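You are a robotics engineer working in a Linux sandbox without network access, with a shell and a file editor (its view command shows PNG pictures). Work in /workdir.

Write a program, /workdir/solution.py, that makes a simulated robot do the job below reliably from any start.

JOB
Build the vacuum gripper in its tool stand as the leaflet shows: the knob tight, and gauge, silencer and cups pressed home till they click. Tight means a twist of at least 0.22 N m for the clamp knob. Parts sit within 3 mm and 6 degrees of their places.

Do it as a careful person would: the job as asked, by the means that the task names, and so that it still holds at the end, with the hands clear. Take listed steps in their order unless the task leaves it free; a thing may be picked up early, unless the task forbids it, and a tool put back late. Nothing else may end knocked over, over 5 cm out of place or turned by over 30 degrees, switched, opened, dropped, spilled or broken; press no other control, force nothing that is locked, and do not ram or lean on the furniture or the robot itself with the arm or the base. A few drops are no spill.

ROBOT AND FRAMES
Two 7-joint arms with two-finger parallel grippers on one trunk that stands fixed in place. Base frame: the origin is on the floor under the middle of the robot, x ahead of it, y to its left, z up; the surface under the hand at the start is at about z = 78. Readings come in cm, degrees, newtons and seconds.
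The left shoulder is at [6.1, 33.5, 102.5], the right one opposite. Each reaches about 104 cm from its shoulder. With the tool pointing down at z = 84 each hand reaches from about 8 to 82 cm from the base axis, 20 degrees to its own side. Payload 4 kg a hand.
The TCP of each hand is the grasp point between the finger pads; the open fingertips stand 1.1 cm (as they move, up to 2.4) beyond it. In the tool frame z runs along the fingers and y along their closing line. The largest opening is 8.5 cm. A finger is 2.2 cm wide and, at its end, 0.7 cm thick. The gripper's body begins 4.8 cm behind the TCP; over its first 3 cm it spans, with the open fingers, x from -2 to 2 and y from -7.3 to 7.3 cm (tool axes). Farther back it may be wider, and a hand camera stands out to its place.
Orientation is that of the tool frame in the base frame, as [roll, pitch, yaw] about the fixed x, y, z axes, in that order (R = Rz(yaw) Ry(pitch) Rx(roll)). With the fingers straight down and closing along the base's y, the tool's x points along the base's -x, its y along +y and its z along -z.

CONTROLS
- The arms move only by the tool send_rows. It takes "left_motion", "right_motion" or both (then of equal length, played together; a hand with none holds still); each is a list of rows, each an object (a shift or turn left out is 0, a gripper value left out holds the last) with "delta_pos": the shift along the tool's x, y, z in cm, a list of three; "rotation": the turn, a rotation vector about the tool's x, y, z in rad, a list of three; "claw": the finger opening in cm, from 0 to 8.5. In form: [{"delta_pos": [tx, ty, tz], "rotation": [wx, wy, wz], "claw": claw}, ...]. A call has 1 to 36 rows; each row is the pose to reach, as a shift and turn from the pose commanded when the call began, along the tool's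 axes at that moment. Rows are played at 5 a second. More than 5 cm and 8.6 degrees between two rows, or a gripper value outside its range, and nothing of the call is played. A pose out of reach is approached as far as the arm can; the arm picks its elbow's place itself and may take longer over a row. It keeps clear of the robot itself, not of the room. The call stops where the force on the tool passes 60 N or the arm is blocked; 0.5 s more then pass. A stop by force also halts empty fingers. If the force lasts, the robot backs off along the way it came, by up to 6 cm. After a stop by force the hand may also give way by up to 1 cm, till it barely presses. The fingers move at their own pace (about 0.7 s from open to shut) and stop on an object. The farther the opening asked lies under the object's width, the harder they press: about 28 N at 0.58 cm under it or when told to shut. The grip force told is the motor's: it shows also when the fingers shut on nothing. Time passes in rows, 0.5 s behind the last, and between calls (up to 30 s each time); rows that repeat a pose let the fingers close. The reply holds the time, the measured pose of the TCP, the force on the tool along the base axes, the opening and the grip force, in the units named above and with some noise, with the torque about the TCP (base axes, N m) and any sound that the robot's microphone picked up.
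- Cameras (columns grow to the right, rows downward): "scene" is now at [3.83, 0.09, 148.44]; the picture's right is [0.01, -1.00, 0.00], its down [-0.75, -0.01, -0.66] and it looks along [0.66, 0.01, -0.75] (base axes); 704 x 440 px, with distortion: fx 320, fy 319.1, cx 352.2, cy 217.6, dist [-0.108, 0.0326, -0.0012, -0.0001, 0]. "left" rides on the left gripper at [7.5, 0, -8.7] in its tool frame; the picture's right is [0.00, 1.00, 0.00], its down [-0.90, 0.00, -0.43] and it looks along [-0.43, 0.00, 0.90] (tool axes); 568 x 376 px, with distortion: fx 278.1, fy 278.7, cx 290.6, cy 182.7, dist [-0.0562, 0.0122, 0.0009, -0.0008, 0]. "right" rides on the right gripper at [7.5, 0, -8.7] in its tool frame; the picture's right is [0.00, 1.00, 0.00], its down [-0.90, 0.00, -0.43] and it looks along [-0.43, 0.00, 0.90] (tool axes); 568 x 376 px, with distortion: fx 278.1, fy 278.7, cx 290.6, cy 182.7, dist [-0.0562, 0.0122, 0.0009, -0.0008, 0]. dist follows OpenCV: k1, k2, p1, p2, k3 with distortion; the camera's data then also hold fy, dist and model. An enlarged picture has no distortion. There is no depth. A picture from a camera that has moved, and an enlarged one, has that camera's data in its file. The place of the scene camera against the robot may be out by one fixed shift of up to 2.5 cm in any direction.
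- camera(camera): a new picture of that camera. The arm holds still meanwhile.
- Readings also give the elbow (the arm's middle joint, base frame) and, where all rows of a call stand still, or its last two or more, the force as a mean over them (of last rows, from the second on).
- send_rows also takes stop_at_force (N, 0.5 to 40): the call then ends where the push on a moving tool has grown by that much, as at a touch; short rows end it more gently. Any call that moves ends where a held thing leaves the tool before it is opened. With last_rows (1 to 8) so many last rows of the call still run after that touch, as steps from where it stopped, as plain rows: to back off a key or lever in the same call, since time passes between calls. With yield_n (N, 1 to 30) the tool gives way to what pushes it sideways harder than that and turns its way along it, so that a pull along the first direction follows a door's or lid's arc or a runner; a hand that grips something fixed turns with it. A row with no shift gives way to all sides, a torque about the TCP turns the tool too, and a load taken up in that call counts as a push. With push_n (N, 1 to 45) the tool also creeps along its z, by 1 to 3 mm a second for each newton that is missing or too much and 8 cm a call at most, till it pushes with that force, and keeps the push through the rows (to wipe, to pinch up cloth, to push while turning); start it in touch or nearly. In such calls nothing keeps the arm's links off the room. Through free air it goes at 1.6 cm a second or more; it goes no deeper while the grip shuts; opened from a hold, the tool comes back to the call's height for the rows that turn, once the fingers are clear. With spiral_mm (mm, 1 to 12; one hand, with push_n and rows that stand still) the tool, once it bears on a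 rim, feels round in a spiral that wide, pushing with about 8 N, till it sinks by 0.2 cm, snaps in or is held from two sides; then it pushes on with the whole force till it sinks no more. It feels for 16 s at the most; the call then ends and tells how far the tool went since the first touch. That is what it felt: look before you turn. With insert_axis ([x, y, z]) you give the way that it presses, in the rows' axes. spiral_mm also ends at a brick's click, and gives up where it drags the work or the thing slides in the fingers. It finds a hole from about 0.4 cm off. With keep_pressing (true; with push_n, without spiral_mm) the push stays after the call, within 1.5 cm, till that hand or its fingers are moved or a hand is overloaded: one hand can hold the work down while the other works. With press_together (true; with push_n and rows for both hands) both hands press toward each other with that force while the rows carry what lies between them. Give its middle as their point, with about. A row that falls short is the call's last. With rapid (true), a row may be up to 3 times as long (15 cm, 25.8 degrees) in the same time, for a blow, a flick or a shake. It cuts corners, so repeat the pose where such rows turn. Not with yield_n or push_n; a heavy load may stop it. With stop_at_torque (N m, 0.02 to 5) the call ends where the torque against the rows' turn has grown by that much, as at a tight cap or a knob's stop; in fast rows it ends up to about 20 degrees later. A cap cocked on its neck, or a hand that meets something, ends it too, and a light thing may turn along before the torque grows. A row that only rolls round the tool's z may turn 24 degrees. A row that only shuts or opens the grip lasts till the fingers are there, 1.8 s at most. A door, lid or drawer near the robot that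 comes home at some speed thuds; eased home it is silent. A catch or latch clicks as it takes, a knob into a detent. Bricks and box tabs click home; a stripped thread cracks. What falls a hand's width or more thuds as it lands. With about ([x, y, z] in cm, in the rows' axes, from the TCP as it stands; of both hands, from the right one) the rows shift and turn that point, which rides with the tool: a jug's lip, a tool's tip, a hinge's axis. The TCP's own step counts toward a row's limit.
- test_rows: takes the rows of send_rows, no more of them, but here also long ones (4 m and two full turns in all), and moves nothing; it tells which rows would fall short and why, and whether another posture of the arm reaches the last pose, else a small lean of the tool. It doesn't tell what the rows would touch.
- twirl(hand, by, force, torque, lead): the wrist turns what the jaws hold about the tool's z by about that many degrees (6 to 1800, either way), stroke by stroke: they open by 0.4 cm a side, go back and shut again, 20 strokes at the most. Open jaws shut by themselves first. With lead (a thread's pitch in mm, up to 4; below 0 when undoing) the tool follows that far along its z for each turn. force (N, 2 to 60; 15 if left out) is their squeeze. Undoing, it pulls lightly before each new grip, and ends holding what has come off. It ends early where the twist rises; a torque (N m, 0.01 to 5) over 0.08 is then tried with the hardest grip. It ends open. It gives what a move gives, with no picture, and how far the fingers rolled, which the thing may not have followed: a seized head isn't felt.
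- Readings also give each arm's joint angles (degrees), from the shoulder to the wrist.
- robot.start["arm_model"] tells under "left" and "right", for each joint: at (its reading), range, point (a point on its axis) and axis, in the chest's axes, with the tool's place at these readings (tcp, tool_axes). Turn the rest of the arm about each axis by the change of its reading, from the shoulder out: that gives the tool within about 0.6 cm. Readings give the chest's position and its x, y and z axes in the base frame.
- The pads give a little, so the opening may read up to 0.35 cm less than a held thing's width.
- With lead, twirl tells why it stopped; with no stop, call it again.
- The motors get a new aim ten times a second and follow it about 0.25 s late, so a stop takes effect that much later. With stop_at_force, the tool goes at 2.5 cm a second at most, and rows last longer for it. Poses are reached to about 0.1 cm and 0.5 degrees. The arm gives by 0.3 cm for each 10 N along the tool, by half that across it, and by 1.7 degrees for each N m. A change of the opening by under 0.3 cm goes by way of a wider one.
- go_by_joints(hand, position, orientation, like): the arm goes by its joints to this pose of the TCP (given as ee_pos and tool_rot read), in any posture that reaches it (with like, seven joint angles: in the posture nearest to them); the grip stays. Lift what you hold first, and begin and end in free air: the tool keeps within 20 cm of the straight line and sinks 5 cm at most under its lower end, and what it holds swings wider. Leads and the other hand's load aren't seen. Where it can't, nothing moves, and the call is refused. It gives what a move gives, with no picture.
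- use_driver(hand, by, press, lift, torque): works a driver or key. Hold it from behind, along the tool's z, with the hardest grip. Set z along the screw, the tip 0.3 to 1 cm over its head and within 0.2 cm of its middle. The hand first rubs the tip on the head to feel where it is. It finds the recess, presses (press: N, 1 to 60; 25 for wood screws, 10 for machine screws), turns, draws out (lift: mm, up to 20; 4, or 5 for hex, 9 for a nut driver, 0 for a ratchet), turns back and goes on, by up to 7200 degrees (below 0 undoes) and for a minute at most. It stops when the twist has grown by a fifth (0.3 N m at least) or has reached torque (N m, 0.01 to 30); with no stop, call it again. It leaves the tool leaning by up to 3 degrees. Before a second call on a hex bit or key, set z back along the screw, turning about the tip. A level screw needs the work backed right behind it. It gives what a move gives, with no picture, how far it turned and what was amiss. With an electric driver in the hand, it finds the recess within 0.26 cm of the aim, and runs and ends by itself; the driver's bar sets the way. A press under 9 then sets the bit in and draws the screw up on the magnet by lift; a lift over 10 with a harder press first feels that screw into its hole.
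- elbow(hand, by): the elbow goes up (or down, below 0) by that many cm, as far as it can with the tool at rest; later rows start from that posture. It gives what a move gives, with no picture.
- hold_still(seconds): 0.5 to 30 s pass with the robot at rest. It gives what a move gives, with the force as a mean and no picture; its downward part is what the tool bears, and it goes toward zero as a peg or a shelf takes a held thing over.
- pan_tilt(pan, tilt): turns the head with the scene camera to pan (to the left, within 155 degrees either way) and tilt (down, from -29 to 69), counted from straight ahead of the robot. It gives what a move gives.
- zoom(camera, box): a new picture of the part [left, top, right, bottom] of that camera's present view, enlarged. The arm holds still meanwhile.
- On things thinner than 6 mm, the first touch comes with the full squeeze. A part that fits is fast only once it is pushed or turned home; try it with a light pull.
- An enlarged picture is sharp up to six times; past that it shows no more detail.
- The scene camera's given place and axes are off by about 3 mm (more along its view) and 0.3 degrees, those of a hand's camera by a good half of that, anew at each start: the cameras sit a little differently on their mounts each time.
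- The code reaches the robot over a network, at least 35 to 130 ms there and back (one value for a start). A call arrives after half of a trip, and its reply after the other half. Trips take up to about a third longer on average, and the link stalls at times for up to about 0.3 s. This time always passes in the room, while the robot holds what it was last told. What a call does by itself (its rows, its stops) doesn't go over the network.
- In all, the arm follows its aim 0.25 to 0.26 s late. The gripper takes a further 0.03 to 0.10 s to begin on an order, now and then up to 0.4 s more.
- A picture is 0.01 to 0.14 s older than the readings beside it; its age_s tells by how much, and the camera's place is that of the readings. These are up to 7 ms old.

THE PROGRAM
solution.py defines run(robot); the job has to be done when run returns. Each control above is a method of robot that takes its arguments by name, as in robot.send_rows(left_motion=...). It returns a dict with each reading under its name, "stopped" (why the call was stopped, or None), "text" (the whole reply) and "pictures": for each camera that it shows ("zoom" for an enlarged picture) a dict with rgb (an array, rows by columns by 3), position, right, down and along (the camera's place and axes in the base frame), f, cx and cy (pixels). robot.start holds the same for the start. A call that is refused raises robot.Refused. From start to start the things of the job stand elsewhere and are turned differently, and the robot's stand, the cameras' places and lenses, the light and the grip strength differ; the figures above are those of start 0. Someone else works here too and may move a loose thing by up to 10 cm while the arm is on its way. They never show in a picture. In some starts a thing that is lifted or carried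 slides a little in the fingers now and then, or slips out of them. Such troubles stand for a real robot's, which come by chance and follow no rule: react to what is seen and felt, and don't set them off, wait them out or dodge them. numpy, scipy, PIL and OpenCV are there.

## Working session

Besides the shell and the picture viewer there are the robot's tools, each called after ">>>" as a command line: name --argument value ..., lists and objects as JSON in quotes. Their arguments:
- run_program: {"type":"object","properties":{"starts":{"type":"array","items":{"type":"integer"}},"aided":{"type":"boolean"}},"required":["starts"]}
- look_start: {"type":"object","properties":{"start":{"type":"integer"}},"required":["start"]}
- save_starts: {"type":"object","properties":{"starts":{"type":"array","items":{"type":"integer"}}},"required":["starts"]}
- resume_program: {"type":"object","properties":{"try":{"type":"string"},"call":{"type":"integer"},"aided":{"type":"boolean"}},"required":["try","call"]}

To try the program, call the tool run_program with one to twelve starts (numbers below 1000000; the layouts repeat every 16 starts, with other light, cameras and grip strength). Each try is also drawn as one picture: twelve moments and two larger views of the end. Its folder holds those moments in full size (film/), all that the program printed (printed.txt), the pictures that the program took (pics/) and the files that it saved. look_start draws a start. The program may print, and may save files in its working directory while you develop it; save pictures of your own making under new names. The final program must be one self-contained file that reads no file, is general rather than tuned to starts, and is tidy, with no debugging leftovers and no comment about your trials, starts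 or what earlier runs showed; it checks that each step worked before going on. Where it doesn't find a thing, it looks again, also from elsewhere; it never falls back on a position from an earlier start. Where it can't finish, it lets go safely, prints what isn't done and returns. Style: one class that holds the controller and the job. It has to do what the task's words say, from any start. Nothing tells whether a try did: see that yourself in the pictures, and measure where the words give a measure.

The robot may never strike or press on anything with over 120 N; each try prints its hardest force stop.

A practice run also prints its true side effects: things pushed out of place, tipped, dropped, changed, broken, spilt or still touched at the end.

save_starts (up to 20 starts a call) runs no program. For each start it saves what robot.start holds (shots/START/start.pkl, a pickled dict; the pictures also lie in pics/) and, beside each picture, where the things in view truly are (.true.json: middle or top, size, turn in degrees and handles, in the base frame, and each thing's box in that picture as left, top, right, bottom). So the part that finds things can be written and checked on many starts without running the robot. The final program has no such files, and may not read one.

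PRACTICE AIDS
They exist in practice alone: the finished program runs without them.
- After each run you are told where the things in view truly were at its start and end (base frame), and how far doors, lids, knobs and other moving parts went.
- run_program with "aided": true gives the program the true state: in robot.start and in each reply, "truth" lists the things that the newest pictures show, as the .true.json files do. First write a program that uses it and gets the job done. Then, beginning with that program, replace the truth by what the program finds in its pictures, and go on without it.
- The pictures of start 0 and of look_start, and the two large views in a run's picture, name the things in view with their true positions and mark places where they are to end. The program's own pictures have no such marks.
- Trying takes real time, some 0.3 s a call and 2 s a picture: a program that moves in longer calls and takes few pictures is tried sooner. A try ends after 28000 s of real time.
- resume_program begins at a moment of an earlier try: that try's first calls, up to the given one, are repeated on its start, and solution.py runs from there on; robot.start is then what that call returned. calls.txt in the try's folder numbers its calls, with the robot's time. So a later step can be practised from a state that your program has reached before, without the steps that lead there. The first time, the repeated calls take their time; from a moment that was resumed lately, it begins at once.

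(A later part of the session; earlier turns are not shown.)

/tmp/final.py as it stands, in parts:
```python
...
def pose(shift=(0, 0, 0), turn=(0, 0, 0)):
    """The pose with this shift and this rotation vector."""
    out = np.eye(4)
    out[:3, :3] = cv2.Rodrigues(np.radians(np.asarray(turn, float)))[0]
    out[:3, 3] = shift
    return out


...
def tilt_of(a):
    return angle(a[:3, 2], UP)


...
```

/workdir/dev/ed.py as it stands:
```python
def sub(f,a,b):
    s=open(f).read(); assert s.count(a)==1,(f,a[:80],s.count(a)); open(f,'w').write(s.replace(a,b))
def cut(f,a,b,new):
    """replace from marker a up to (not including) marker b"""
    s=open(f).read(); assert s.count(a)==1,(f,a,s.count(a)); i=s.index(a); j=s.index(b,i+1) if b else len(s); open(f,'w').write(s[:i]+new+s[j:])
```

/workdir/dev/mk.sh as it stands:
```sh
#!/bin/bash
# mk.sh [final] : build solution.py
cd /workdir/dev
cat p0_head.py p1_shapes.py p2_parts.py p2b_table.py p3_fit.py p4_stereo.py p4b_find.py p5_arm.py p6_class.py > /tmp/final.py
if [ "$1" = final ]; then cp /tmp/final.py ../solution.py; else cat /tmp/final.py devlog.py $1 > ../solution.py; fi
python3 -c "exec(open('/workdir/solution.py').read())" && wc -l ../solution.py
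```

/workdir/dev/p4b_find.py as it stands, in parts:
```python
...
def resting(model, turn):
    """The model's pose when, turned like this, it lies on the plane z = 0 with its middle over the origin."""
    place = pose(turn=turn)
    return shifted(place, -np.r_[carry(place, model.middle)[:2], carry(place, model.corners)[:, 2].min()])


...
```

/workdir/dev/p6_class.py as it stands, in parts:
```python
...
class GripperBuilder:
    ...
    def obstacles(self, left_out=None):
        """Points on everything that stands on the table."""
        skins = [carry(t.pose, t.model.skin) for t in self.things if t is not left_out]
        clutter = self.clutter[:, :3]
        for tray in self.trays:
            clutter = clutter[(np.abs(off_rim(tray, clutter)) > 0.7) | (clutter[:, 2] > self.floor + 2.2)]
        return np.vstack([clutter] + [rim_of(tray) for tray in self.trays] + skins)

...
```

```bash
cd /workdir/dev; sed -n 421,780p p6_class.py
```

```text
                starts = [view.tool @ pose((x, 0, z), (0, tip, 0)) @ load.grip
                          for x in np.arange(-1.2, 1.3, 0.3) for z in np.arange(-0.3, 1.6, 0.3) for tip in range(-30, 31, 5)]
                starts.sort(key=lambda start: -agreement(model, start, [view], (), 0.1))
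                slid += [fit(model, start, [view], (0.3, 0.03, 0.3, 0.2, 5, 3), (), 0.3, view.tool) for start in starts[:4]]
            place, match = max([(place, match)] + [(p, m - 0.08 * min(i + 1, 3)) for i, (p, m) in enumerate(slid)],
                               key=lambda f: f[1])
        if match < 0.3:
            raise RuntimeError(f'the {load.thing.part.name} does not sit in the fingers as it should')
        load.thing.pose, load.grip = place, inverse(view.tool) @ place

    # ---- planning

    def open_seats(self, part):
        return [seat for seat in self.seats if seat.part is part and not seat.thing and seat.host in self.built]

    def seat_pose(self, seat):
        return self.built[seat.host].pose @ seat.offset

    def wanted(self):
        return [part for part in LEAFLET if any(seat.part is part and not seat.thing for seat in self.seats)]

    def loose(self, part):
        """The surest sightings of such parts, no more than are needed."""
        return [thing for thing in self.things if thing.part is part and not thing.seat][:len(self.open_seats(part))]

    def missing(self, part):
        return sum(thing.score > SURE for thing in self.loose(part)) < len(self.open_seats(part))

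    def seat_goals(self, thing):
        """The poses at which the thing may go in, or the one at which it has begun to. The gauge is to
        face as in the leaflet if it can."""
        part, goals = thing.part, []
        for seat in self.open_seats(part):
            for turn in part.turns:
                place = self.seat_pose(seat) @ spin(turn)
                error = inverse(place) @ thing.pose
                begun = np.hypot(*error[:2, 3]) < 0.4 and error[2, 3] < part.entry and np.linalg.norm(turn_of(error)) < 9
                goals.append(Bag(seat=seat, turn=spin(turn), pose=place, rise=part.entry + 1.5, begun=begun,
                                 cost=9 * (part.kind == 'gauge' and turn != 0)))
        return [goal for goal in goals if goal.begun] or goals

    def table_goals(self, thing):
        """The poses at which the thing may be set down on bare table, to be taken anew."""
        model, points = thing.model, self.obstacles(thing)
        rests = [(0, 0, 0)] if tilt_of(thing.pose) < 112 else [(0, 0, 0), (0, 90, 0)]
        spots = []
        for x in (33, 37, 42, 48):
            for y in range(-24, 25, 4):
                foot = np.vstack([circle(r, self.floor, (x, y)) for r in np.arange(0, min(model.radius, 3) + 0.8, 0.3)])
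                free = np.linalg.norm(points[:, :2] - (x, y), axis=1).min() - model.radius
                spots.append((ramp(4 - free) * 3 + 20 * self.roughness(foot) + 0.1 * abs(y), x, y))
        return [Bag(seat=None, pose=pose((x, y, self.floor), (0, 0, turn)) @ resting(model, rest), rise=3, begun=False,
                    cost=14 + cost + rest[1] / 6)
                for cost, x, y in sorted(spots)[:4] for rest in rests for turn in range(0, 360, 20)]

    def roughness(self, points):
        """From 0, where the scans show plain table at these points, to 1."""
        shares = [1.0]
        for view in self.overviews.values():
            if in_sight(view, points, []).all():
                colours = sample(view.image, project(view, points)[None])[0] * view.balance
                odd = np.abs(np.log((colours + 5) / (np.median(colours[:, 1]) * TABLE_COLOUR + 5))).max(1) > 0.22
                shares.append(min(10 * odd.mean(), 1))
        return min(shares)

    def crowding(self, tool, width, place, thing, points):
        """The cost of how near the hand comes to things as it takes or leaves the thing at this place."""
        shut, model = hand_model(round(width, 1)), hand_model(round(width + PLAY, 1))
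        base = carry(place, thing.model.corners)[:, 2].min()
        points, tools = points[points[:, 2] > base + 0.1], [tool @ pose((0, 0, -back)) for back in (0, 3.5, 7)]
        low, tall = points[points[:, 2] < self.floor + TALL], points[points[:, 2] >= self.floor + TALL]
        clear = min(gap(model, tool, tall, 2.7) for tool in tools)
        if clear < 0.7:
            return np.inf
        room = min(clear - 1.5, gap(shut, tool, low, 1.2), *[gap(model, tool, low, 1.2) for tool in tools],
                   3 * gap(model, tool, carry(place, thing.model.skin), 1),
                   3 * (carry(tool, model.corners)[:, 2].min() - base + 0.4))
        return 5 * ramp(1.2 - room) ** 2 + 40 * ramp(0.3 - room) + 15 * (room < 0.1)

    def distrust(self, tools):
        """The cost of tool poses that are like one which has failed before, and go as deep."""
        cost = np.zeros(tools.shape[:-2])
        for failed in self.failed_poses:
            change = inverse(failed) @ tools
            near = (np.linalg.norm(change[..., :2, 3], axis=-1) < 3.5) & (change[..., 2, 3] > -0.4)
            cost += 12 * (near & (change[..., 0, 0] > 0.93))
        return cost

    def best_plan(self, hand, takes, goals, bound=np.inf):
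        """The cheapest pair of a grasp of one thing and a goal for this hand, if it costs less than the bound."""
        thing = takes[0].thing
        costs = np.array([take.cost for take in takes])
        if not hand.load:
            tools = np.array([take.tool for take in takes])
            turn = np.abs(posture(hand, tools).roll - self.reading(hand, 'joint angles')[6])
            costs = costs + strain(hand, tools, 1.5) + self.distrust(tools) + 3 * hand.parked + 0.005 * turn
        takes, costs = [take for take, cost in zip(takes, costs) if cost < bound], costs[costs < bound]
        if not takes:
            return None
        puts = np.array([goal.pose for goal in goals]) @ inverse(np.array([take.grip for take in takes]))[:, None]
        costs = costs[:, None] + strain(hand, puts, goals[0].rise) + self.distrust(puts) + [g.cost for g in goals]
        if goals[0].seat:
            costs[[not take.hold.final or (thing.part.kind == 'knob' and take.grip[2, 2] > -0.998)
                   for take in takes]] = np.inf
        points, at_take, at_put, best = self.obstacles(thing), {}, {}, None
        for i, j in zip(*np.unravel_index(np.argsort(costs, axis=None), costs.shape)):
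            if costs[i, j] >= bound - 0.3:
                break
            take, goal, put, key = takes[i], goals[j], puts[i, j], puts[i, j].round(1).tobytes()
            if i not in at_take:
                at_take[i] = 0 if hand.load else self.crowding(take.tool, take.hold.width, thing.pose, thing, points)
            if costs[i, j] + at_take[i] < bound:
                if key not in at_put:
                    at_put[key] = self.crowding(put, take.hold.width, goal.pose, thing, points)
                if costs[i, j] + at_take[i] + at_put[key] < bound:
                    bound = costs[i, j] + at_take[i] + at_put[key]
                    best = Bag(hand=hand, take=take, goal=goal, cost=bound)
        return best

    def plan(self, things, hands):
        """The best way to bring one of the things to a seat, or else to a place where it is easier to take."""
        best = Bag(cost=120, hand=None)
        offers = [(thing, [hands[0].load] if hands[0].load else grasps(thing)) for thing in things]
        for direct in (True, False):
            for thing, takes in offers:
                if direct or best.cost > 20:
                    goals = self.seat_goals(thing) if direct else self.table_goals(thing)
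                    for goal in goals:
                        goal.cost += 40 * ramp(1.2 - thing.score) + (0 if direct else 6 + 15 * thing.moves)
                    for hand in hands:
                        best = self.best_plan(hand, takes, goals, best.cost) or best
        if not best.hand:
            raise RuntimeError(f'no way was found to move the {things[0].part.name}')
        return best

    # ---- handling

    def hover(self, hand, take):
        self.travel(hand, within_reach(hand, take.tool @ pose((0, 0, -7)), take.tool[:3, 3]), take.hold.width + PLAY)

    def pick(self, hand, take):
        """Closes the fingers on the thing."""
        name, width = take.thing.part.name, take.hold.width
        self.hover(hand, take)
        above = hand.aim
        blocked = self.move(hand, take.tool, 0.6, stop_at_force=5)
        blocked = blocked and np.linalg.norm(self.tool(hand)[:3, 3] - take.tool[:3, 3]) > 0.3
        if not blocked:
            miss = inverse(self.tool(hand)) @ take.tool
            self.set_fingers(hand, 0)
            if 0.78 * width < self.reading(hand, 'width') < width + 0.14:
                take.grip = pose(miss[:3, 3] * [1, 0, 1], turn_of(miss) * [0, 1, 0]) @ take.grip
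                hand.load, take.thing.fast = take, False
                return
            self.set_fingers(hand, width + PLAY)
        self.failed_poses.append(take.tool)
        self.move(hand, above, 2)
        raise RuntimeError(f'the hand was stopped above the {name}' if blocked else f'the {name} was not gripped')

    def release(self, hand):
        """Opens the fingers and draws them back."""
        load, hand.load = hand.load, None
        load.thing.pose = self.tool(hand) @ load.grip
        self.set_fingers(hand, max(load.hold.width + PLAY, float(self.reading(hand, 'width'))))
        back = [within_reach(hand, hand.aim @ pose((0, 0, -d)), load.thing.pose[:3, 3]) for d in (3, 7)]
        self.play(hand, between(hand.aim, back[0], 1) + between(*back, 2) + back[1:])

    def bring(self, hand, goal):
        """Carries the load over its goal and measures both again. Gives the goal, which is chosen anew if
        the load has slid in the fingers or the stand has been moved."""
        load = hand.load
        self.move(hand, shifted(hand.aim, 1.5 * UP), 0.5, stop_at_force=12)
        for _ in range(3):
            self.trail.append(goal.pose[:2, 3])
            self.travel(hand, shifted(goal.pose @ inverse(load.grip), goal.rise * UP))
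            before, middle = load.grip, carry(self.tool(hand) @ load.grip, load.thing.model.middle)
            view = self.look(hand, middle - goal.rise / 2 * UP, max(load.thing.model.radius + 1, 5))
            self.measure_grip(hand, view)
            slide = before @ inverse(load.grip)
            if goal.seat and not self.measure_host(goal.seat, [view]):
                self.follow_stand(self.scan(*self.built['stand'].pose[:2, 3]))
            elif np.linalg.norm(slide[:3, 3]) < 0.6 and np.linalg.norm(turn_of(slide)) < 4:
                goal.pose = self.seat_pose(goal.seat) @ goal.turn if goal.seat else goal.pose
                return goal
            goal = self.plan([load.thing], [hand]).goal
        raise RuntimeError(f'the {load.thing.part.name} could not be lined up with its place')

    def set_down(self, hand, goal):
        thing = hand.load.thing
        self.move(hand, shifted(goal.pose @ inverse(hand.load.grip), -1.0 * UP), 0.3, stop_at_force=4)
        self.release(hand)
        thing.moves += 1

    def insert(self, hand, goal):
        """Lets the load down into its seat, feeling for the way if it meets a rim. Tells whether it is home."""
        def home():
            if part.clicks:
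                return 'snap' in self.heard and height() < 0.4
            return height() < 0.3 + THREAD_TRAVEL * (part.kind == 'knob')

        def height():
            return self.tool(hand)[2, 3] - seated[2, 3]

        part, seated = hand.load.thing.part, goal.pose @ inverse(hand.load.grip)
        down = (-UP @ seated[:3, :3]).tolist()
        if height() > part.entry + 0.6:
            self.move(hand, shifted(seated, (part.entry + 0.4) * UP), 1.0, stop_at_force=8)
        self.heard = ''
        stopped = self.move(hand, shifted(seated, -0.6 * UP), 0.3, stop_at_force=8)
        if not stopped and height() < -0.45 and np.linalg.norm(self.reading(hand, 'contact_force')) < 2.5:
            return False
        for feel in ({}, {'spiral_mm': 3}):
            if not home():
                self.play(hand, [hand.aim] * 4, push_n=9, insert_axis=down, **feel)
            if not home():
                self.move(hand, shifted(self.tool(hand), -(height() + 0.6) * UP), 0.3, stop_at_force=8)
        return home()

    def tighten(self, hand, seat):
        """Turns the knob down its stud till the twist rises."""
        load = hand.load
        hand.load = None
        try:
            for _ in range(6):
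                reply = self.ask('twirl', hand=hand.name, by=800, force=15, torque=TIGHT, lead=10 * THREAD_PITCH)
                self.resync(hand)
                if 'torque' in (reply['stopped'] or ''):
                    return True
                tool = hand_pose(self.seat_pose(seat)[:3, 3], hand_terms(hand.aim)[3])
                self.move(hand, shifted(tool, load.grip[2, 3] * UP), 0.5, stop_at_force=8)
            return False
        finally:
            hand.load = load
            load.grip = inverse(self.tool(hand)) @ self.seat_pose(seat)

    def claim(self, thing):
        """Counts the thing as built in if it sits in an open seat, and is fast there if it has to be."""
        part = thing.part
        for seat in self.open_seats(part) if thing.fast or not (part.clicks or part.kind == 'knob') else ():
            place = self.seat_pose(seat)
            error = inverse(place) @ thing.pose
            turn = 0 if part.turns is ANY_TURN else min((wrap(heading(error) - t) for t in part.turns), key=abs)
            low = abs(error[2, 3]) < (0.5 if thing.fast else 0.25)
            if low and np.hypot(*error[:2, 3]) < 0.3 and tilt_of(error) < 5 and abs(turn) < 5:
                thing.pose = place @ pose((*error[:2, 3], 0), (0, 0, turn))
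                thing.seat, thing.score, seat.thing, self.built[part.kind] = seat, np.inf, thing, thing
                print(f'The {part.name} is in its place.')
                return True
        return False

    def approach(self, part):
        """Goes over the handiest of the sighted parts and measures it. A sighting that cannot be borne out
        is dropped, and doubted from then on."""
        self.search(part)
        things, absent = self.loose(part), False
        try:
            plan = self.plan(things, self.hands)
            things = [plan.take.thing]
            self.hover(plan.hand, plan.take)
            absent = not self.measure(plan.hand, things[0])
            if absent:
                raise RuntimeError(f'the {part.name} is not where it was seen')
            return things[0]
        finally:
            self.trail = [thing.pose[:2, 3] for thing in things]
            for thing in things:
                if absent or thing.score <= SURE:
                    self.dismiss(thing)

    def install(self, part):
        """Brings one part of this kind to a seat, or a step nearer to that."""
        self.let_go()
        thing = self.approach(part)
        if self.claim(thing):
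            return
        plan = self.plan([thing], self.hands)
        hand, goal = plan.hand, plan.goal
        self.pick(hand, plan.take)
        for again in range(3):
            if again or not goal.begun:
                goal = self.bring(hand, goal)
            if not goal.seat:
                self.set_down(hand, goal)
                return
            if self.insert(hand, goal):
                break
        else:
            raise RuntimeError(f'the {part.name} does not go in')
        thing.fast = part.kind != 'knob' or self.tighten(hand, goal.seat)
        self.release(hand)
        thing.pose = goal.pose
        if not (self.measure(hand, thing) and self.claim(thing)):
            raise RuntimeError(f'the {part.name} is not seen in its place')

    def let_go(self):
        """Sets down on bare table whatever a hand still holds."""
        for hand in self.hands:
            if hand.load:
                plan = self.best_plan(hand, [hand.load], self.table_goals(hand.load.thing))
                if plan:
                    self.travel(hand, shifted(plan.goal.pose @ inverse(hand.load.grip), 4 * UP))
                    self.trail.append(plan.goal.pose[:2, 3])
                self.move(hand, shifted(hand.aim, (self.floor - hand.aim[2, 3]) * UP), 0.4, stop_at_force=4)
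                self.release(hand)

    def recover(self, part):
        """Frees the hands and looks again at the places where the last step has been. A part that is not
        seen there may have fallen into the seat under it."""
        self.let_go()
        seen, last = [], self.trail[-1]
        self.losses += [(part, at) for at in self.trail]
        for at in self.trail[::-1] + [np.mean(self.trail, 0)]:
            if not seen or (self.missing(part) and np.linalg.norm(np.array(seen) - at, axis=1).min() > 8):
                self.seek(part, self.scan(*at))
                seen.append(at)
        if self.missing(part):
            self.lookouts[:0] = [(*at, turn, 0.9) for turn in (60, 120) for at in seen]
        for seat in self.open_seats(part):
            guess = thing_of(part, self.seat_pose(seat), SURE)
            if self.missing(part) and np.linalg.norm(guess.pose[:2, 3] - last) < 4 and self.doubt(guess) < 0.3:
                self.things.insert(0, guess)

    def attempt(self, step, *arguments):
        """Runs the step and tells whether it worked out."""
        try:
            step(*arguments)
        except Exception as error:
            print(f'Trouble: {error}.')
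            return False
        return True

    def build(self):
        self.survey()
        for part in LEAFLET:
            self.lookouts = list(LOOKOUTS)
            for _ in range(2 * len(part.seats) + 10):
                if self.open_seats(part) and not self.attempt(self.install, part):
                    self.attempt(self.recover, part)
            if self.open_seats(part):
                raise RuntimeError(f'the {part.name} could not be put in')

    def run(self):
        self.attempt(self.build)
        self.attempt(self.let_go)
        for hand in self.hands:
            self.attempt(self.park, hand)
        missing = [seat.part.name for seat in self.seats if not seat.thing]
        print(f'Not done: {", ".join(missing)}.' if missing else 'The vacuum gripper is built.')


def run(robot):
    GripperBuilder(robot).run()
```

```bash
cd /workdir/dev; cat p0_head.py p2_parts.py p2b_table.py p5_arm.py
```

```text
"""Builds the vacuum gripper in its tool stand, step by step as the leaflet shows.

Lengths are in cm, angles in degrees, and poses are 4 x 4 matrices. Every part has a small solid
model. The models serve to find the parts in the hand cameras' pictures, to measure them to a
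fraction of a millimetre, and to keep the hands clear of them.
"""
from functools import lru_cache
from types import SimpleNamespace as Bag

import cv2
import numpy as np
from scipy.optimize import least_squares
from scipy.spatial import ConvexHull, cKDTree
from scipy.spatial.transform import Rotation

# --------------------------------------------------------------------------------------- poses

UP = np.array([0.0, 0.0, 1.0])


def pose(shift=(0, 0, 0), turn=(0, 0, 0)):
    """The pose with this shift and this rotation vector."""
    out = np.eye(4)
    out[:3, :3] = cv2.Rodrigues(np.radians(np.asarray(turn, float)))[0]
    out[:3, 3] = shift
    return out


def inverse(a):
    return np.linalg.inv(a)


def carry(a, points):
    return np.asarray(points, float) @ a[:3, :3].T + a[:3, 3]


def shifted(a, shift):
    out = a.copy()
    out[..., :3, 3] += shift
    return out


def turn_of(a):
    return Rotation.from_matrix(a[:3, :3]).as_rotvec(degrees=True)


def unit(v):
    return v / np.maximum(np.linalg.norm(v, axis=-1, keepdims=True), 1e-9)


def angle(u, v):
    return float(np.degrees(np.arccos(np.clip(unit(u) @ unit(v), -1, 1))))


def wrap(degrees):
    return (degrees + 180) % 360 - 180


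def swing(u, v):
    """The shortest turn that brings direction u to direction v."""
    axis = np.cross(u, v)
    return pose(turn=unit(axis if np.linalg.norm(axis) > 1e-9 else np.array([1.0, 0, 0])) * angle(u, v))


def heading(a):
    return float(np.degrees(np.arctan2(a[1, 0], a[0, 0])))


def spin(degrees):
    return pose(turn=(0, 0, degrees))


def tilt_of(a):
    return angle(a[:3, 2], UP)


def upright(a, z):
    """The pose stood straight at height z."""
    return pose((*a[:2, 3], z), (0, 0, heading(swing(a[:3, 2], UP) @ a)))


def ramp(x):
    return np.maximum(x, 0)


# --------------------------------------------------------------------------------------- parts

MOUNT = pose((7.5, 0, -8.7), (0, -25.5, 0)) @ spin(90)


def pin(at, radius, tip, foot, neck, top):
    return turned('steel', [(radius, foot), (radius, neck), (tip, top)], at, rims=[0, 2])


def stem():
    return turned('steel', [(0.3, 0), (0.475, 0.24), (0.475, 1.0)])


def nipples():
    return [pin((x, 0), 0.42, 0.22, 1.4, 3.8, 4.2) for x in (-7.2, 7.2)]


MODELS = {
    'stand': shape(
        brick('dark', (-8.5, 8.5), (-5.5, 5.5), (0, 1.6)),
        frame((-7.5, 7.5), (-5.0, -4.2), 1.6), frame((-2.43, 2.43), (-1.82, 1.82), 1.6),
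        mark('white', line((-7, -4.6, 1.6), (7, -4.6, 1.6))[:, :3])),
    'flange': shape(
        plain('', corners((-2.0, 2.0), (-1.4, 1.4), (0, 0.8))),
        turned('steel', [(2.8, 0.8), (2.8, 1.4)], rims=[0, 1]), pin((0, 0), 0.4, 0.3, 1.4, 6.6, 6.8),
        *[pin((x, 0), 0.25, 0.12, 1.4, 2.0, 2.3) for x in (-1.9, 1.9)]),
    'block': shape(
        brick('blue', (-7.2, 7.2), (-1.7, 1.7), (0, 2.4)), ring(0.455, 2.4),
        *[ring(0.3, 2.4, (x, 0)) for x in (-1.9, 1.9)],
        *[ring(r, 2.4, (x, 0)) for x in (-5.6, 5.6) for r in (0.58, 1.36)],
        *[pin((x, x), 0.22, 0.09, 2.4, 2.82, 3.08) for x in (-1.28, 1.28)],
        mark('white', circle(0.97, 2.4, (-5.6, 0))), mark('brass', circle(0.97, 2.4, (5.6, 0)))),
    'black': shape(
        brick('dark', (-8.5, -1.15), (-1.1, 1.1), (0, 1.4)), brick('dark', (1.15, 8.5), (-1.1, 1.1), (0, 1.4)),
        brick('dark', (-1.15, 1.15), (-1.1, 1.1), (0, 0.7)), ring(0.46, 0.7),
        *[ring(0.28, 1.4, (x, 0)) for x in (-1.81, 1.81)], *nipples()),
    'orange': shape(
        brick('orange', (-8.5, -1.15), (-1.1, 1.1), (0, 1.4)), brick('orange', (1.15, 8.5), (-1.1, 1.1), (0, 1.4)),
        brick('orange', (-1.15, 1.15), (-1.1, 1.1), (0.7, 1.4)), ring(0.46, 1.4), *nipples()),
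    'knob': shape(
        turned('red', [(0.9, 0), (0.9, 0.5)]),
        turned('red', [(1.69, 0.5), (1.69, 1.84), (1.64, 1.9)], rims=[2]), ring(0.435, 1.9)),
    'gauge': shape(
        stem(), nut('brass', 0.78, (1.0, 2.6)),
        turned('white', [(1.595, 2.6), (1.595, 3.95)], rims=[1]), ring(0.17, 3.99),
        mark('red', line((0.19, -0.22, 3.97), (0.65, -0.75, 3.97))[:, :3])),
    'silencer': shape(
        stem(), nut('brass', 0.87, (1.0, 1.55)),
        turned('brass', [(0.86, 1.55), (0.86, 3.86), (0.76, 4.1), (0.52, 4.2)])),
    'sleeve': shape(
        turned('brass', [(0.84, 0), (0.895, 0.06), (0.895, 1.74), (0.84, 1.8)], rims=[0, 3]),
        ring(0.475, 1.8), ring(0.475, 0)),
    'cup': shape(
        turned('green', [(0.88, 0), (0.88, 0.8)]),
        turned('green', [(0.88, 0.8), (1.35, 1.1), (1.35, 1.26), (1.0, 1.5)], rims=[1]),
        turned('green', [(1.0, 1.5), (1.45, 1.8), (1.45, 1.95), (1.1, 2.2)], rims=[1]),
        turned('green', [(1.1, 2.2), (1.647, 2.7)], rims=[1])),
}


def fingertip(width):
    """How far the fingertips stand beyond the TCP at this opening."""
    return np.sqrt(5.715 ** 2 - (width / 2 - 0.55) ** 2) - 3.28


@lru_cache(maxsize=None)
def hand_model(width, with_camera=True):
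    """The fingers, gripper body, wrist and camera in the tool frame."""
    inner, tip = width / 2, fingertip(width)
    pad = corners((-1.12, 1.12), (inner, inner + 0.75), (tip - 3.8, tip))
    back = np.vstack([corners((-0.75, 0.75), (inner + 0.7, inner + 1.3), (tip - 0.55,)),
                      corners((-0.75, 0.75), (inner + 0.7, inner + 1.6), (tip - 3.8,))])
    links = np.vstack([corners((-1.4, 1.4), (inner + 0.1, inner + 1.6), (tip - 3.9,)),
                       corners((-1.4, 1.4), (inner + 3.2,), (tip - 4.6,)),
                       corners((-1.95, 1.95), (0.5, 5.8 + 0.18 * width), (-6.5, -10.0))])
    bodies = [p * [1, side, 1] for p in (pad, back, links) for side in (-1, 1)]
    bodies.append(corners((-2.0, 2.0), (-3.0, 3.0), (-10.0, -4.8)))
    if with_camera:
        bodies += [np.vstack([circle(3.9, -10.5, count=12), circle(4.8, -14, count=12), circle(4.8, -33, count=12)]),
                   carry(MOUNT, corners((-2.2, 2.2), (-2.2, 2.2), (-3.2, 0.2))),
                   corners((2.0, 7.4), (-4.8, 4.8), (-17.5, -12.0))]
    return shape(*[plain('', b) for b in bodies])


ANY_TURN = tuple(range(0, 360, 15))


def hold(at, width, depth, spins=ANY_TURN, cost=0, final=True, aside=0):
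    """A way to grip a part: the point between the pads, the width there, how far the fingertips go past
    the point, the directions of the closing line, and how far the point is off the pads' middle. With a
    hold that is not final the part is only moved."""
    return Bag(at=at, width=width, depth=depth, spins=spins, cost=cost, final=final, aside=aside)


def bar_holds(places):
    flat = [hold((x, 0, 0.9), 2.2, 0.7, (0, 180), 0.8 * abs(x)) for x in places]
    return flat + [hold((x, 0, 3.0), 0.84, 1.0, (90, 270), 8, final=False) for x in (-7.2, 7.2)]


BLOCK_HOLDS = [hold((x, 0, z), 3.4, depth, (0, 180), cost + 1.5 * abs(x))
               for z, depth, cost in ((1.5, 1.0, 0), (1.9, 0.5, 6)) for x in (0, -3, 3)]
KNOB_HOLDS = [hold((0, 0, 1.2), 3.4, 0.6), hold((0, 0, 1.5), 3.4, 0.3, cost=6)]
SLEEVE_HOLDS = [hold((0, 0, 1.0), 1.8, 0.6), hold((0, 0, 1.4), 1.8, 0.2, cost=6),
                *[hold((0, 0, 1.0), 1.8, 0.6, cost=4, aside=aside) for aside in (-0.65, 0.65)]]
CUP_HOLDS = [hold((0, 0, 2.4), 3.25, 1.3), hold((0, 0, 2.4), 3.25, 0.5, cost=6)]


def part_of(kind, name, colour, holds=(), seats=(), entry=0.0, turns=ANY_TURN, facings=(), tips=(), clicks=False):
    """seats: host and pose on it; entry: how far above its seat the part first meets the host; turns: the
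    turns at which it fits; facings: the turns to tell apart; tips: how it can lie other than upright."""
    return Bag(kind=kind, name=name, colour=colour, model=MODELS[kind], holds=holds, seats=seats, entry=entry,
               turns=turns, facings=facings, rests=((0, 0, 0), *tips), clicks=clicks)


def on_nipples(z):
    return [(arm, pose((x, 0, z))) for arm in ('black', 'orange') for x in (-7.2, 7.2)]


STAND = part_of('stand', 'tool stand', 'dark', facings=(0, 180))
LEAFLET = (
    part_of('flange', 'tool flange', 'steel', [hold((0, 0, 3.8), 0.8, 1.0)], [('stand', pose((0, 0, 0.8)))],
            0.8, (0, 180), range(0, 180, 4), [(0, 115, 0)]),
    part_of('block', 'ejector block', 'blue', BLOCK_HOLDS, [('flange', pose((0, 0, 1.4)))], 5.4, (0,), (0, 180)),
    part_of('black', 'black cross arm', 'dark', bar_holds((-1.3, 1.3, -2.8, 2.8, -4.3, 4.3)),
            [('block', pose((0, 0, 2.4), (0, 0, 45)))], 3.0, (0, 180)),
    part_of('orange', 'orange cross arm', 'orange', bar_holds((-2.8, 2.8, -4.3, 4.3)),
            [('black', spin(90))], 3.0, (0, 180)),
    part_of('knob', 'clamp knob', 'red', KNOB_HOLDS, [('flange', pose((0, 0, 5.2)))],
            1.6, tips=[(0, 90, 0), (0, 180, 0)]),
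    part_of('gauge', 'vacuum gauge', 'white', [hold((0, 0, 3.3), 3.2, 0.7)], [('block', pose((-5.6, 0, 1.4)))],
            1.0, facings=range(0, 360, 5), tips=[(0, 65, 0), (0, 83, 0), (0, 180, 0)], clicks=True),
    part_of('silencer', 'silencer', 'brass', [hold((0, 0, 2.9), 1.72, 1.0)], [('block', pose((5.6, 0, 1.4)))],
            1.0, facings=range(0, 60, 5), tips=[(0, 90, 0)], clicks=True),
    part_of('sleeve', 'spacer sleeve', 'brass', SLEEVE_HOLDS, on_nipples(1.4), 2.8, tips=[(0, 90, 0)]),
    part_of('cup', 'suction cup', 'green', CUP_HOLDS, on_nipples(3.2),
            1.0, tips=[(0, 80, 0), (0, 180, 0)], clicks=True),
)
THREAD_PITCH, THREAD_TRAVEL, TIGHT = 0.125, 0.8, 0.34
TRAY_HALF, TRAY_WALL, TRAY_FLOOR, TRAY_HEIGHT = np.array([13.87, 11.62]), 0.34, 0.4, 1.4


# ----------------------------------------------------------------------------------------- arms

DOWN = np.diag([-1.0, 1.0, -1.0, 1.0])
SIDE = {'left': 1, 'right': -1}
UPPER_ARM, FOREARM, WRIST = 42.1, 31.5, 31.0
LONGEST_SPAN, MOST_BEND, LEAST_DROOP = 72.7, 112, 16
PLAY = 0.9


def hand_pose(at, yaw, lean=(0, 0, 0)):
    """A tool pose from its place, its yaw when pointing down (0: camera toward the robot) and its lean."""
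    return pose(at, lean) @ spin(yaw) @ DOWN


def hand_terms(tool):
    """The reverse of hand_pose, as one vector: place, yaw, lean."""
    lean = swing(-UP, tool[:3, 2])
    return np.r_[tool[:3, 3], heading(inverse(lean) @ tool @ DOWN), turn_of(lean)]


def between(a, b, step=4.5, laps=0):
    """Poses from a (left out) to b; laps adds so many whole turns of the wrist."""
    start, change = hand_terms(a), hand_terms(b) - hand_terms(a)
    change[3] = wrap(change[3]) + 360 * laps
    count = int(max(np.linalg.norm(change[:3]) / step, np.hypot(change[3], np.linalg.norm(change[4:])) / 7.8)) + 1
    return [hand_pose(t[:3], t[3], t[4:]) for t in start + np.outer(np.arange(1, count + 1) / count, change)]


def rows_of(origin, poses):
    """The poses as rows for the robot, with turns that go on past half a circle."""
    rows, last = [], np.zeros(3)
    for step in inverse(origin) @ np.array(poses):
        turn = turn_of(step)
        last = min((turn, turn - 360 * unit(turn)), key=lambda t: np.linalg.norm(t - last))
        rows.append({'delta_pos': step[:3, 3].tolist(), 'rotation': np.radians(last).tolist()})
    return rows


def bearing(hand, at):
    """The direction of the point as seen from the hand's shoulder."""
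    return float(np.degrees(np.arctan2(at[1] - hand.shoulder[1], at[0] - hand.shoulder[0])))


def posture(hand, tools):
    """The arm for these tool poses with its elbow at the highest: the span from shoulder to wrist, the
    normal of the arm's plane, the wrist's bend, the part of it in that plane, and the last joint's angle."""
    tools = np.asarray(tools)
    axis, across = tools[..., :3, 2], tools[..., :3, 1]
    wrist = tools[..., :3, 3] - WRIST * axis - hand.shoulder
    span, normal = np.linalg.norm(wrist, axis=-1), unit(np.cross(UP, wrist))
    cosine = np.clip((span ** 2 + FOREARM ** 2 - UPPER_ARM ** 2) / (2 * span * FOREARM), -1, 1)[..., None]
    forearm = unit(wrist) * cosine + np.cross(normal, unit(wrist)) * np.sqrt(1 - cosine ** 2)
    hinge = np.cross(forearm, axis)
    roll = np.arctan2(SIDE[hand.name] * (np.cross(hinge, across) * axis).sum(-1), (hinge * across).sum(-1))
    return Bag(span=span, normal=normal, bend=np.degrees(np.arccos((forearm * axis).sum(-1).clip(-1, 1))),
               droop=np.degrees(np.arcsin((hinge * normal).sum(-1).clip(-1, 1))), roll=wrap(np.degrees(roll) + 180))


def within_reach(hand, tool, pivot=None):
    """The tool pose, leaned about the pivot as far as the arm's length and the wrist's range ask."""
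    pivot = pose(tool[:3, 3] if pivot is None else pivot)
    inward = pivot @ pose(turn=-0.5 * unit(np.cross(UP, pivot[:3, 3] - hand.shoulder))) @ inverse(pivot)
    for _ in range(100):
        arm = posture(hand, tool)
        if arm.span > LONGEST_SPAN or arm.bend > MOST_BEND:
            tool = inward @ tool
        elif arm.droop < LEAST_DROOP:
            tool = inverse(inward) @ tool
        else:
            break
    return tool


def gap(model, place, points, limit):
    """How far the nearest of the points is from the model, up to the limit."""
    box = carry(place, model.corners)
    near = points[((points > box.min(0) - limit) & (points < box.max(0) + limit)).all(1)]
    return distance(model, carry(inverse(place), near)).min(initial=limit)


def strain(hand, tools, rise):
    """How awkward these tool poses are for the arm; infinite unless it can also lift the tool by rise."""
    arm = posture(hand, tools)
    lean = np.degrees(np.arccos(np.clip(-tools[..., 2, 2], -1, 1)))
    cost = (0.1 * lean + 0.004 * lean ** 2 + 0.7 * ramp(arm.span - 69) + 0.08 * ramp(np.abs(arm.roll) - 120)
            + 0.2 * ramp(arm.bend - 94) + 0.3 * ramp(32 - arm.droop)
            + 0.5 * ramp(-SIDE[hand.name] * tools[..., 1, 3] - 14))
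    span = np.linalg.norm(tools[..., :3, 3] + rise * UP - WRIST * tools[..., :3, 2] - hand.shoulder, axis=-1)
    possible = (span < LONGEST_SPAN) & (arm.bend < MOST_BEND) & (arm.droop > LEAST_DROOP)
    return np.where(possible & (np.abs(arm.roll) < 158) & (lean < 56), cost, np.inf)


def lowest(tools, width):
    """The height of the lowest fingertip corner at these tool poses."""
    tips = corners((-1.12, 1.12), (-width / 2 - 1.2, width / 2 + 1.2), (fingertip(width),))
    return (tools[..., 2, :3] @ tips.T).min(-1) + tools[..., 2, 3]


def grasps(thing):
    """All the ways to take the thing where it lies: the tool's pose, the thing's pose in the tool once the
    fingers are shut, the hold and a cost. On flat faces the fingers may come down a little askew."""
    found, support = [], carry(thing.pose, thing.model.corners)[:, 2].min()
    tilt = tilt_of(thing.pose)
    downhill = np.degrees(np.arctan2(thing.pose[2, 1], thing.pose[2, 0])) if tilt > 20 else 0
    for way in thing.part.holds:
        is_round = way.spins is ANY_TURN
        for pitch in range(-175, 180, 5):
            if abs(abs(pitch) - tilt) > 56:
                continue
            own = pose(way.at, (0, pitch, 0)) @ DOWN @ pose((way.aside, 0, way.depth - fingertip(way.width)))
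            own = shifted(own, ramp(0.2 - lowest(own, way.width)) * (abs(pitch) < 60) * UP)
            for turn in way.spins:
                about = pose(way.at) @ spin(turn + downhill * is_round) @ inverse(pose(way.at))
                for roll in (0, -5, 5, -10, 10) if way.final and not is_round else (0,):
                    askew = pose(way.at) @ pose(turn=(roll, 0, 0)) @ inverse(pose(way.at))
                    tool = thing.pose @ askew @ about @ own
                    tool = shifted(tool, ramp(support + 0.2 - lowest(tool, way.width)) * UP)
                    grip = inverse(tool) @ thing.pose @ askew
                    found.append(Bag(thing=thing, hold=way, tool=tool, grip=grip, cost=way.cost + 0.7 * abs(roll)))
    return found
```

```bash
cd /workdir/dev; python3 - <<'E'
from ed import *
sub('p6_class.py', "rests = [(0, 0, 0)] if tilt_of(thing.pose) < 112 else [(0, 0, 0), (0, 90, 0)]", "rests = [(0, 0, 0)] if tilt_of(thing.pose) < 45 else [(0, 0, 0), (0, 90, 0)]")
E
./mk.sh; cat t32.py | head -50; time OMP_NUM_THREADS=1 python3 t32.py silencer/gauge 2>&1 | tail -30
```

```text
1802 ../solution.py
"""offline planner for tipped parts"""
from t27 import *
import copy
def one(a):
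    run,kinds=a; b=builder(run); rng=np.random.default_rng(1); out=[]
    for p in LEAFLET:
        if p.kind in kinds:
            for turn in p.rests[1:]:
                res=[]
                for k in range(4):
                    th=b.loose(p)[0]; keep=th.pose; P=b.obstacles(th)
                    while True:
                        at=np.r_[rng.uniform(45,78),rng.uniform(-40,35),b.floor]; at[2]+=0.4*any(off_rim(y,at[None])[0]<0 for y in b.trays)
                        th.pose=pose(at,(0,0,rng.uniform(0,360)))@resting(p.model,turn)
                        if gap(p.model,th.pose,P,1)>0.1 and np.linalg.norm(at-b.built['stand'].pose[:3,3])>9: break
                    s=f'({at[0]:.0f},{at[1]:.0f})'; t0=time.time()
                    for n in range(4):
                        try: o=b.plan([th],b.hands)
                        except RuntimeError: s+=' FAIL'; break
                        s+=f" {o.cost:.0f}/{angle(o.take.tool[:3,2],-UP):.0f}/{angle((o.goal.pose@inverse(o.take.grip))[:3,2],-UP):.0f}"
                        if o.goal.seat: break
                        th.pose=o.goal.pose; th.moves+=1; s+=f't{tilt_of(th.pose):.0f}'
                    res.append(s+f' {time.time()-t0:.0f}s'); th.pose=keep; th.moves=0
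                print(p.kind,turn,*res,sep=' | ',flush=True)
        for seat in b.open_seats(p):
            th=b.loose(p)[0]; th.pose=b.seat_pose(seat); th.seat=seat; seat.thing=th; b.built[p.kind]=th
from multiprocessing import Pool
K=sys.argv[1].split('/')
with Pool(2) as P: P.map(one,[('020_start132',k.split(',')) for k in K])
gauge | (0, 65, 0) | (62,31) 26/35/30 1s | (46,17) 33/20/45 2s | (60,-30) 29/32/35 1s | (52,-20) 36/28/55 2s
gauge | (0, 83, 0) | (54,-4) 42/2/5t90 32/52/40 2s | (46,-0) 40/2/5t90 39/50/40 2s | (47,8) 32/40/45 1s | (50,21) 30/48/35 1s
silencer | (0, 90, 0) | (62,31) 40/0/0t90 38/55/35 4s | (46,17) 39/0/0t90 39/55/35 4s | (56,19) 59/16/16t90 39/55/35 7s | (60,-30) 39/0/0t90 39/55/35 4s
gauge | (0, 180, 0) | (71,-26) 70/40/50t90 36/47/45 6s | (51,-34) 119/40/50t90 41/45/45 3s | (73,26) 77/50/42t90 43/40/50 4s | (69,23) 64/40/50t90 31/52/40 1s
real	0m29.485s
user	0m46.780s
sys	0m1.244s
```

```bash
cd /workdir/dev; python3 - <<'E'
from ed import *
sub('p6_class.py', """        model, points = thing.model, self.obstacles(thing)
        rests = [(0, 0, 0)] if tilt_of(thing.pose) < 45 else [(0, 0, 0), (0, 90, 0)]
""", """        model, points, tilt = thing.model, self.obstacles(thing), tilt_of(thing.pose)
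        rests = [(0, 14)] + [(90, 29 if tilt > 112 else 60)] * (tilt > 45)
""")
sub('p6_class.py', """        return [Bag(seat=None, pose=pose((x, y, self.floor), (0, 0, turn)) @ resting(model, rest), rise=3, begun=False,
                    cost=14 + cost + rest[1] / 6)
                for cost, x, y in sorted(spots)[:4] for rest in rests for turn in range(0, 360, 20)]
""", """        return [Bag(seat=None, pose=pose((x, y, self.floor), (0, 0, turn)) @ resting(model, (0, tip, 0)), rise=3,
                    begun=False, cost=cost + more)
                for cost, x, y in sorted(spots)[:4] for tip, more in rests for turn in range(0, 360, 20)]
""")
sub('p6_class.py', "best = Bag(cost=120, hand=None)", "best = Bag(cost=140, hand=None)")
E
./mk.sh; time OMP_NUM_THREADS=1 python3 t32.py silencer/gauge 2>&1 | tail -30; cat devlog.py; cat rep.sh
```

```text
1802 ../solution.py
gauge | (0, 65, 0) | (62,31) 26/35/30 1s | (46,17) 33/20/45 2s | (60,-30) 29/32/35 1s | (52,-20) 36/28/55 2s
gauge | (0, 83, 0) | (54,-4) 73/2/5t90 38/42/50 3s | (46,-0) 40/40/45 1s | (47,8) 32/40/45 1s | (50,21) 30/48/35 1s
silencer | (0, 90, 0) | (62,31) 52/35/55t0 9/5/5 5s | (46,17) 60/38/55t0 9/5/5 6s | (56,19) 85/42/50t0 9/5/5 7s | (60,-30) 59/35/55t0 9/5/5 6s
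gauge | (0, 180, 0) | (71,-26) 70/40/50t90 36/47/45 6s | (51,-34) 119/40/50t90 41/45/45 4s | (73,26) 77/50/42t90 43/40/50 4s | (69,23) 64/40/50t90 31/52/40 1s


# ================= DEV ONLY =================
import pickle, time
np.set_printoptions(suppress=True, precision=2, linewidth=200)
_LOG = []; _S = Bag(n=0, b=None, lines=[], t0=time.time())
def _say(*a):
    _S.lines.append(f"[{_S.n} {_S.b.state['clock']:.0f}s] " + ' '.join(str(x) for x in a))
def _fmt(p): return f"{p[:3,3].round(2)} y{heading(p):.1f} t{tilt_of(p):.1f}"
def _tf(p): t = hand_terms(p); return f"{t[:3].round(1)} y{t[3]:.0f} lean{t[4:6].round(0)}"
class _Spy:
    def __init__(s, r): s.r = r; s.start = r.start; s.Refused = r.Refused
    def __getattr__(s, k):
        def f(**a):
            _S.n += 1
            try: out = getattr(s.r, k)(**a)
            except s.r.Refused as e:
                _LOG.append((k, a, str(e))); raise
            o = dict(out); o['pictures'] = {c: {q: v for q, v in p.items() if q != 'rgb'} for c, p in out.get('pictures', {}).items()}
            _LOG.append((k, a, o))
            if k == 'test_rows' and 'fall short' in out['text']: _say('SHORT', out['text'][:300])
            if out.get('heard'): _say('heard', out['heard'])
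            if k in ('twirl', 'elbow') or 'push_n' in a or (out.get('stopped') and 'as much as was asked' not in out['stopped']):
                _say(k, {q: v for q, v in a.items() if 'motion' not in q and q != 'insert_axis'}, '->', (out.get('stopped') or '')[:90], {q: v for q, v in out.items() if q in ('fingers rolled', 'strokes') or 'since' in q})
            return out
        return f
def _wrap(name, after=None, before=None):
    old = getattr(GripperBuilder, name)
    def new(self, *a, **k):
        pre = before(self, *a, **k) if before else None
        t = time.process_time(); out = old(self, *a, **k); _S.dt = time.process_time() - t
        if after: after(self, out, pre, *a, **k)
        return out
    setattr(GripperBuilder, name, new)
_wrap('calibrate', lambda s, o, p, st: _say('calib', o, _fmt(st.pose), [(h.mount[:3, 3].round(2), turn_of(inverse(MOUNT) @ h.mount).round(2)) for h in s.hands], 'floor', round(s.floor, 3)))
def _things(s): return '; '.join(f"{t.part.kind} {carry(t.pose, t.model.middle)[:2].round(0)} t{tilt_of(t.pose):.0f} {t.score:.2f}" for t in s.things if not t.seat and (t.score > 1 or any(t is u for u in [u for u in s.things if u.part is t.part and not u.seat][:len(t.part.seats)])))
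_wrap('survey', lambda s, o, p: _say('survey', len(s.clutter), _things(s)))
_wrap('recover', lambda s, o, p, part: _say('recovered', _things(s)))
_wrap('plan', lambda s, o, p, *a: _say(f"plan {o.take.thing.part.kind} {o.hand.name} c{o.cost:.1f} hold{o.take.hold.at} take {_tf(o.take.tool)} -> {'seat' if o.goal.seat else 'TABLE'} {_tf(o.goal.pose @ inverse(o.take.grip))} ({_S.dt:.1f}s)"))
_loc = locate
def locate(part, place, views, blockers):
    p, m = _loc(part, place, views, blockers)
    _say(f"  locate {part.kind} {_fmt(p)} moved {(p[:3,3]-place[:3,3]).round(2)} m{m:.2f} c{colour_share(part.model, p, views, part.model.coats, blockers):.2f}"); return p, m
_fit = fit
def fit(*a, **k):
    o = _fit(*a, **k); _S.fits = getattr(_S, 'fits', [])[-8:] + [o[1]]; return o
def _d(a, b): d = inverse(a) @ b; return f"{d[:3,3].round(2)} {turn_of(d).round(1)}"
_wrap('measure_grip', lambda s, o, p, h, v: _say('  grip', (carry(h.load.grip, h.load.hold.at) - carry(p, h.load.hold.at)).round(2), turn_of(h.load.grip @ inverse(p)).round(1), np.round(_S.fits, 2), 'w', s.reading(h, 'width'), s.reading(h, 'gripper_force')), lambda s, h, v: (setattr(_S, 'fits', []), h.load.grip)[1])
_wrap('measure_host', lambda s, o, p, seat, v: _say('  host', seat.host, _d(p, s.built[seat.host].pose), round(_S.fits[-1], 2)), lambda s, seat, v: s.built[seat.host].pose)
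_wrap('insert', lambda s, o, p, h, g: _say('  insert', o, 'err', ((s.tool(h) @ h.load.grip)[:3, 3] - g.pose[:3, 3]).round(2), 'F', s.reading(h, 'contact_force'), 'calls', _S.n - p), lambda s, h, g: _S.n)
def _claim(s, t):
    for seat in s.open_seats(t.part):
        if np.linalg.norm(s.seat_pose(seat)[:2, 3] - t.pose[:2, 3]) < 1: _say('  seat error', _fmt(inverse(s.seat_pose(seat)) @ t.pose))
_wrap('claim', None, _claim)
_wrap('unwind', None, lambda s, h: _say('UNWIND', h.name, s.reading(h, 'joint angles')))
_print = print
def print(*a):
    _say(*a)
    import sys, traceback
    if sys.exc_info()[0] not in (None, RuntimeError): _say('EXC', traceback.format_exc())
    if not str(a[0]).endswith('its place.') or 'Trouble' in a[0]: _print(f'[{_S.n}]', *a)
def run(robot):
    _S.b = GripperBuilder(_Spy(robot))
    try: _S.b.run()
    finally:
        if type(robot).__name__ != 'Replay':
            pickle.dump((robot.start, _LOG), open('log.pkl', 'wb')); open('dev.txt', 'w').write('\n'.join(_S.lines) + '\n')
            _print('real', round(time.time() - _S.t0), 'cpu', round(time.process_time()), 'MB', __import__('resource').getrusage(0).ru_maxrss // 1024)
#!/bin/bash
# rep.sh NNN : digest of a batch
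for d in /workdir/runs/$1_*; do echo "== $d"; python3 - $d <<'P'
import sys,re
L=open(sys.argv[1]+'/dev.txt').read().splitlines()
for i,l in enumerate(L):
    m=re.search(r' m(\d\.\d\d) c(\d\.\d\d)',l)
    odd=('Trouble' in l or 'UNWIND' in l or 'EXC' in l or 'SHORT' in l or 'TABLE' in l or 'insert False' in l or 'spiral' in l or 'moved.' in l or 'calib False' in l or ('heard' in l and 'snap' not in l) or (m and float(m[1])<0.65))
    g=re.search(r'grip \[([^\]]*)\] \[([^\]]*)\] \[([^\]]*)\]',l)
    if g and (max(abs(float(x)) for x in g[1].split())>0.3 or max(abs(float(x)) for x in g[2].split())>3 or max(float(x) for x in g[3].split())<0.6): odd=True
    e=re.search(r'seat error \[([^\]]*)\]',l)
    if e and max(abs(float(x)) for x in e[1].split())>0.2: odd=True
    p=re.search(r'plan \w+ \w+ c([\d.]+)',l)
    if p and float(p[1])>28: odd=True
    if odd: print(l[:170])
print('snaps',sum('snap' in l for l in L),'twirl',[re.search(r"rolled': ([\d.]+)",l)[1] for l in L if 'twirl' in l and 'rolled' in l],'sleeves',sum('sleeve is in' in l for l in L))
P
done
real	0m29.525s
user	0m50.916s
sys	0m1.532s
```

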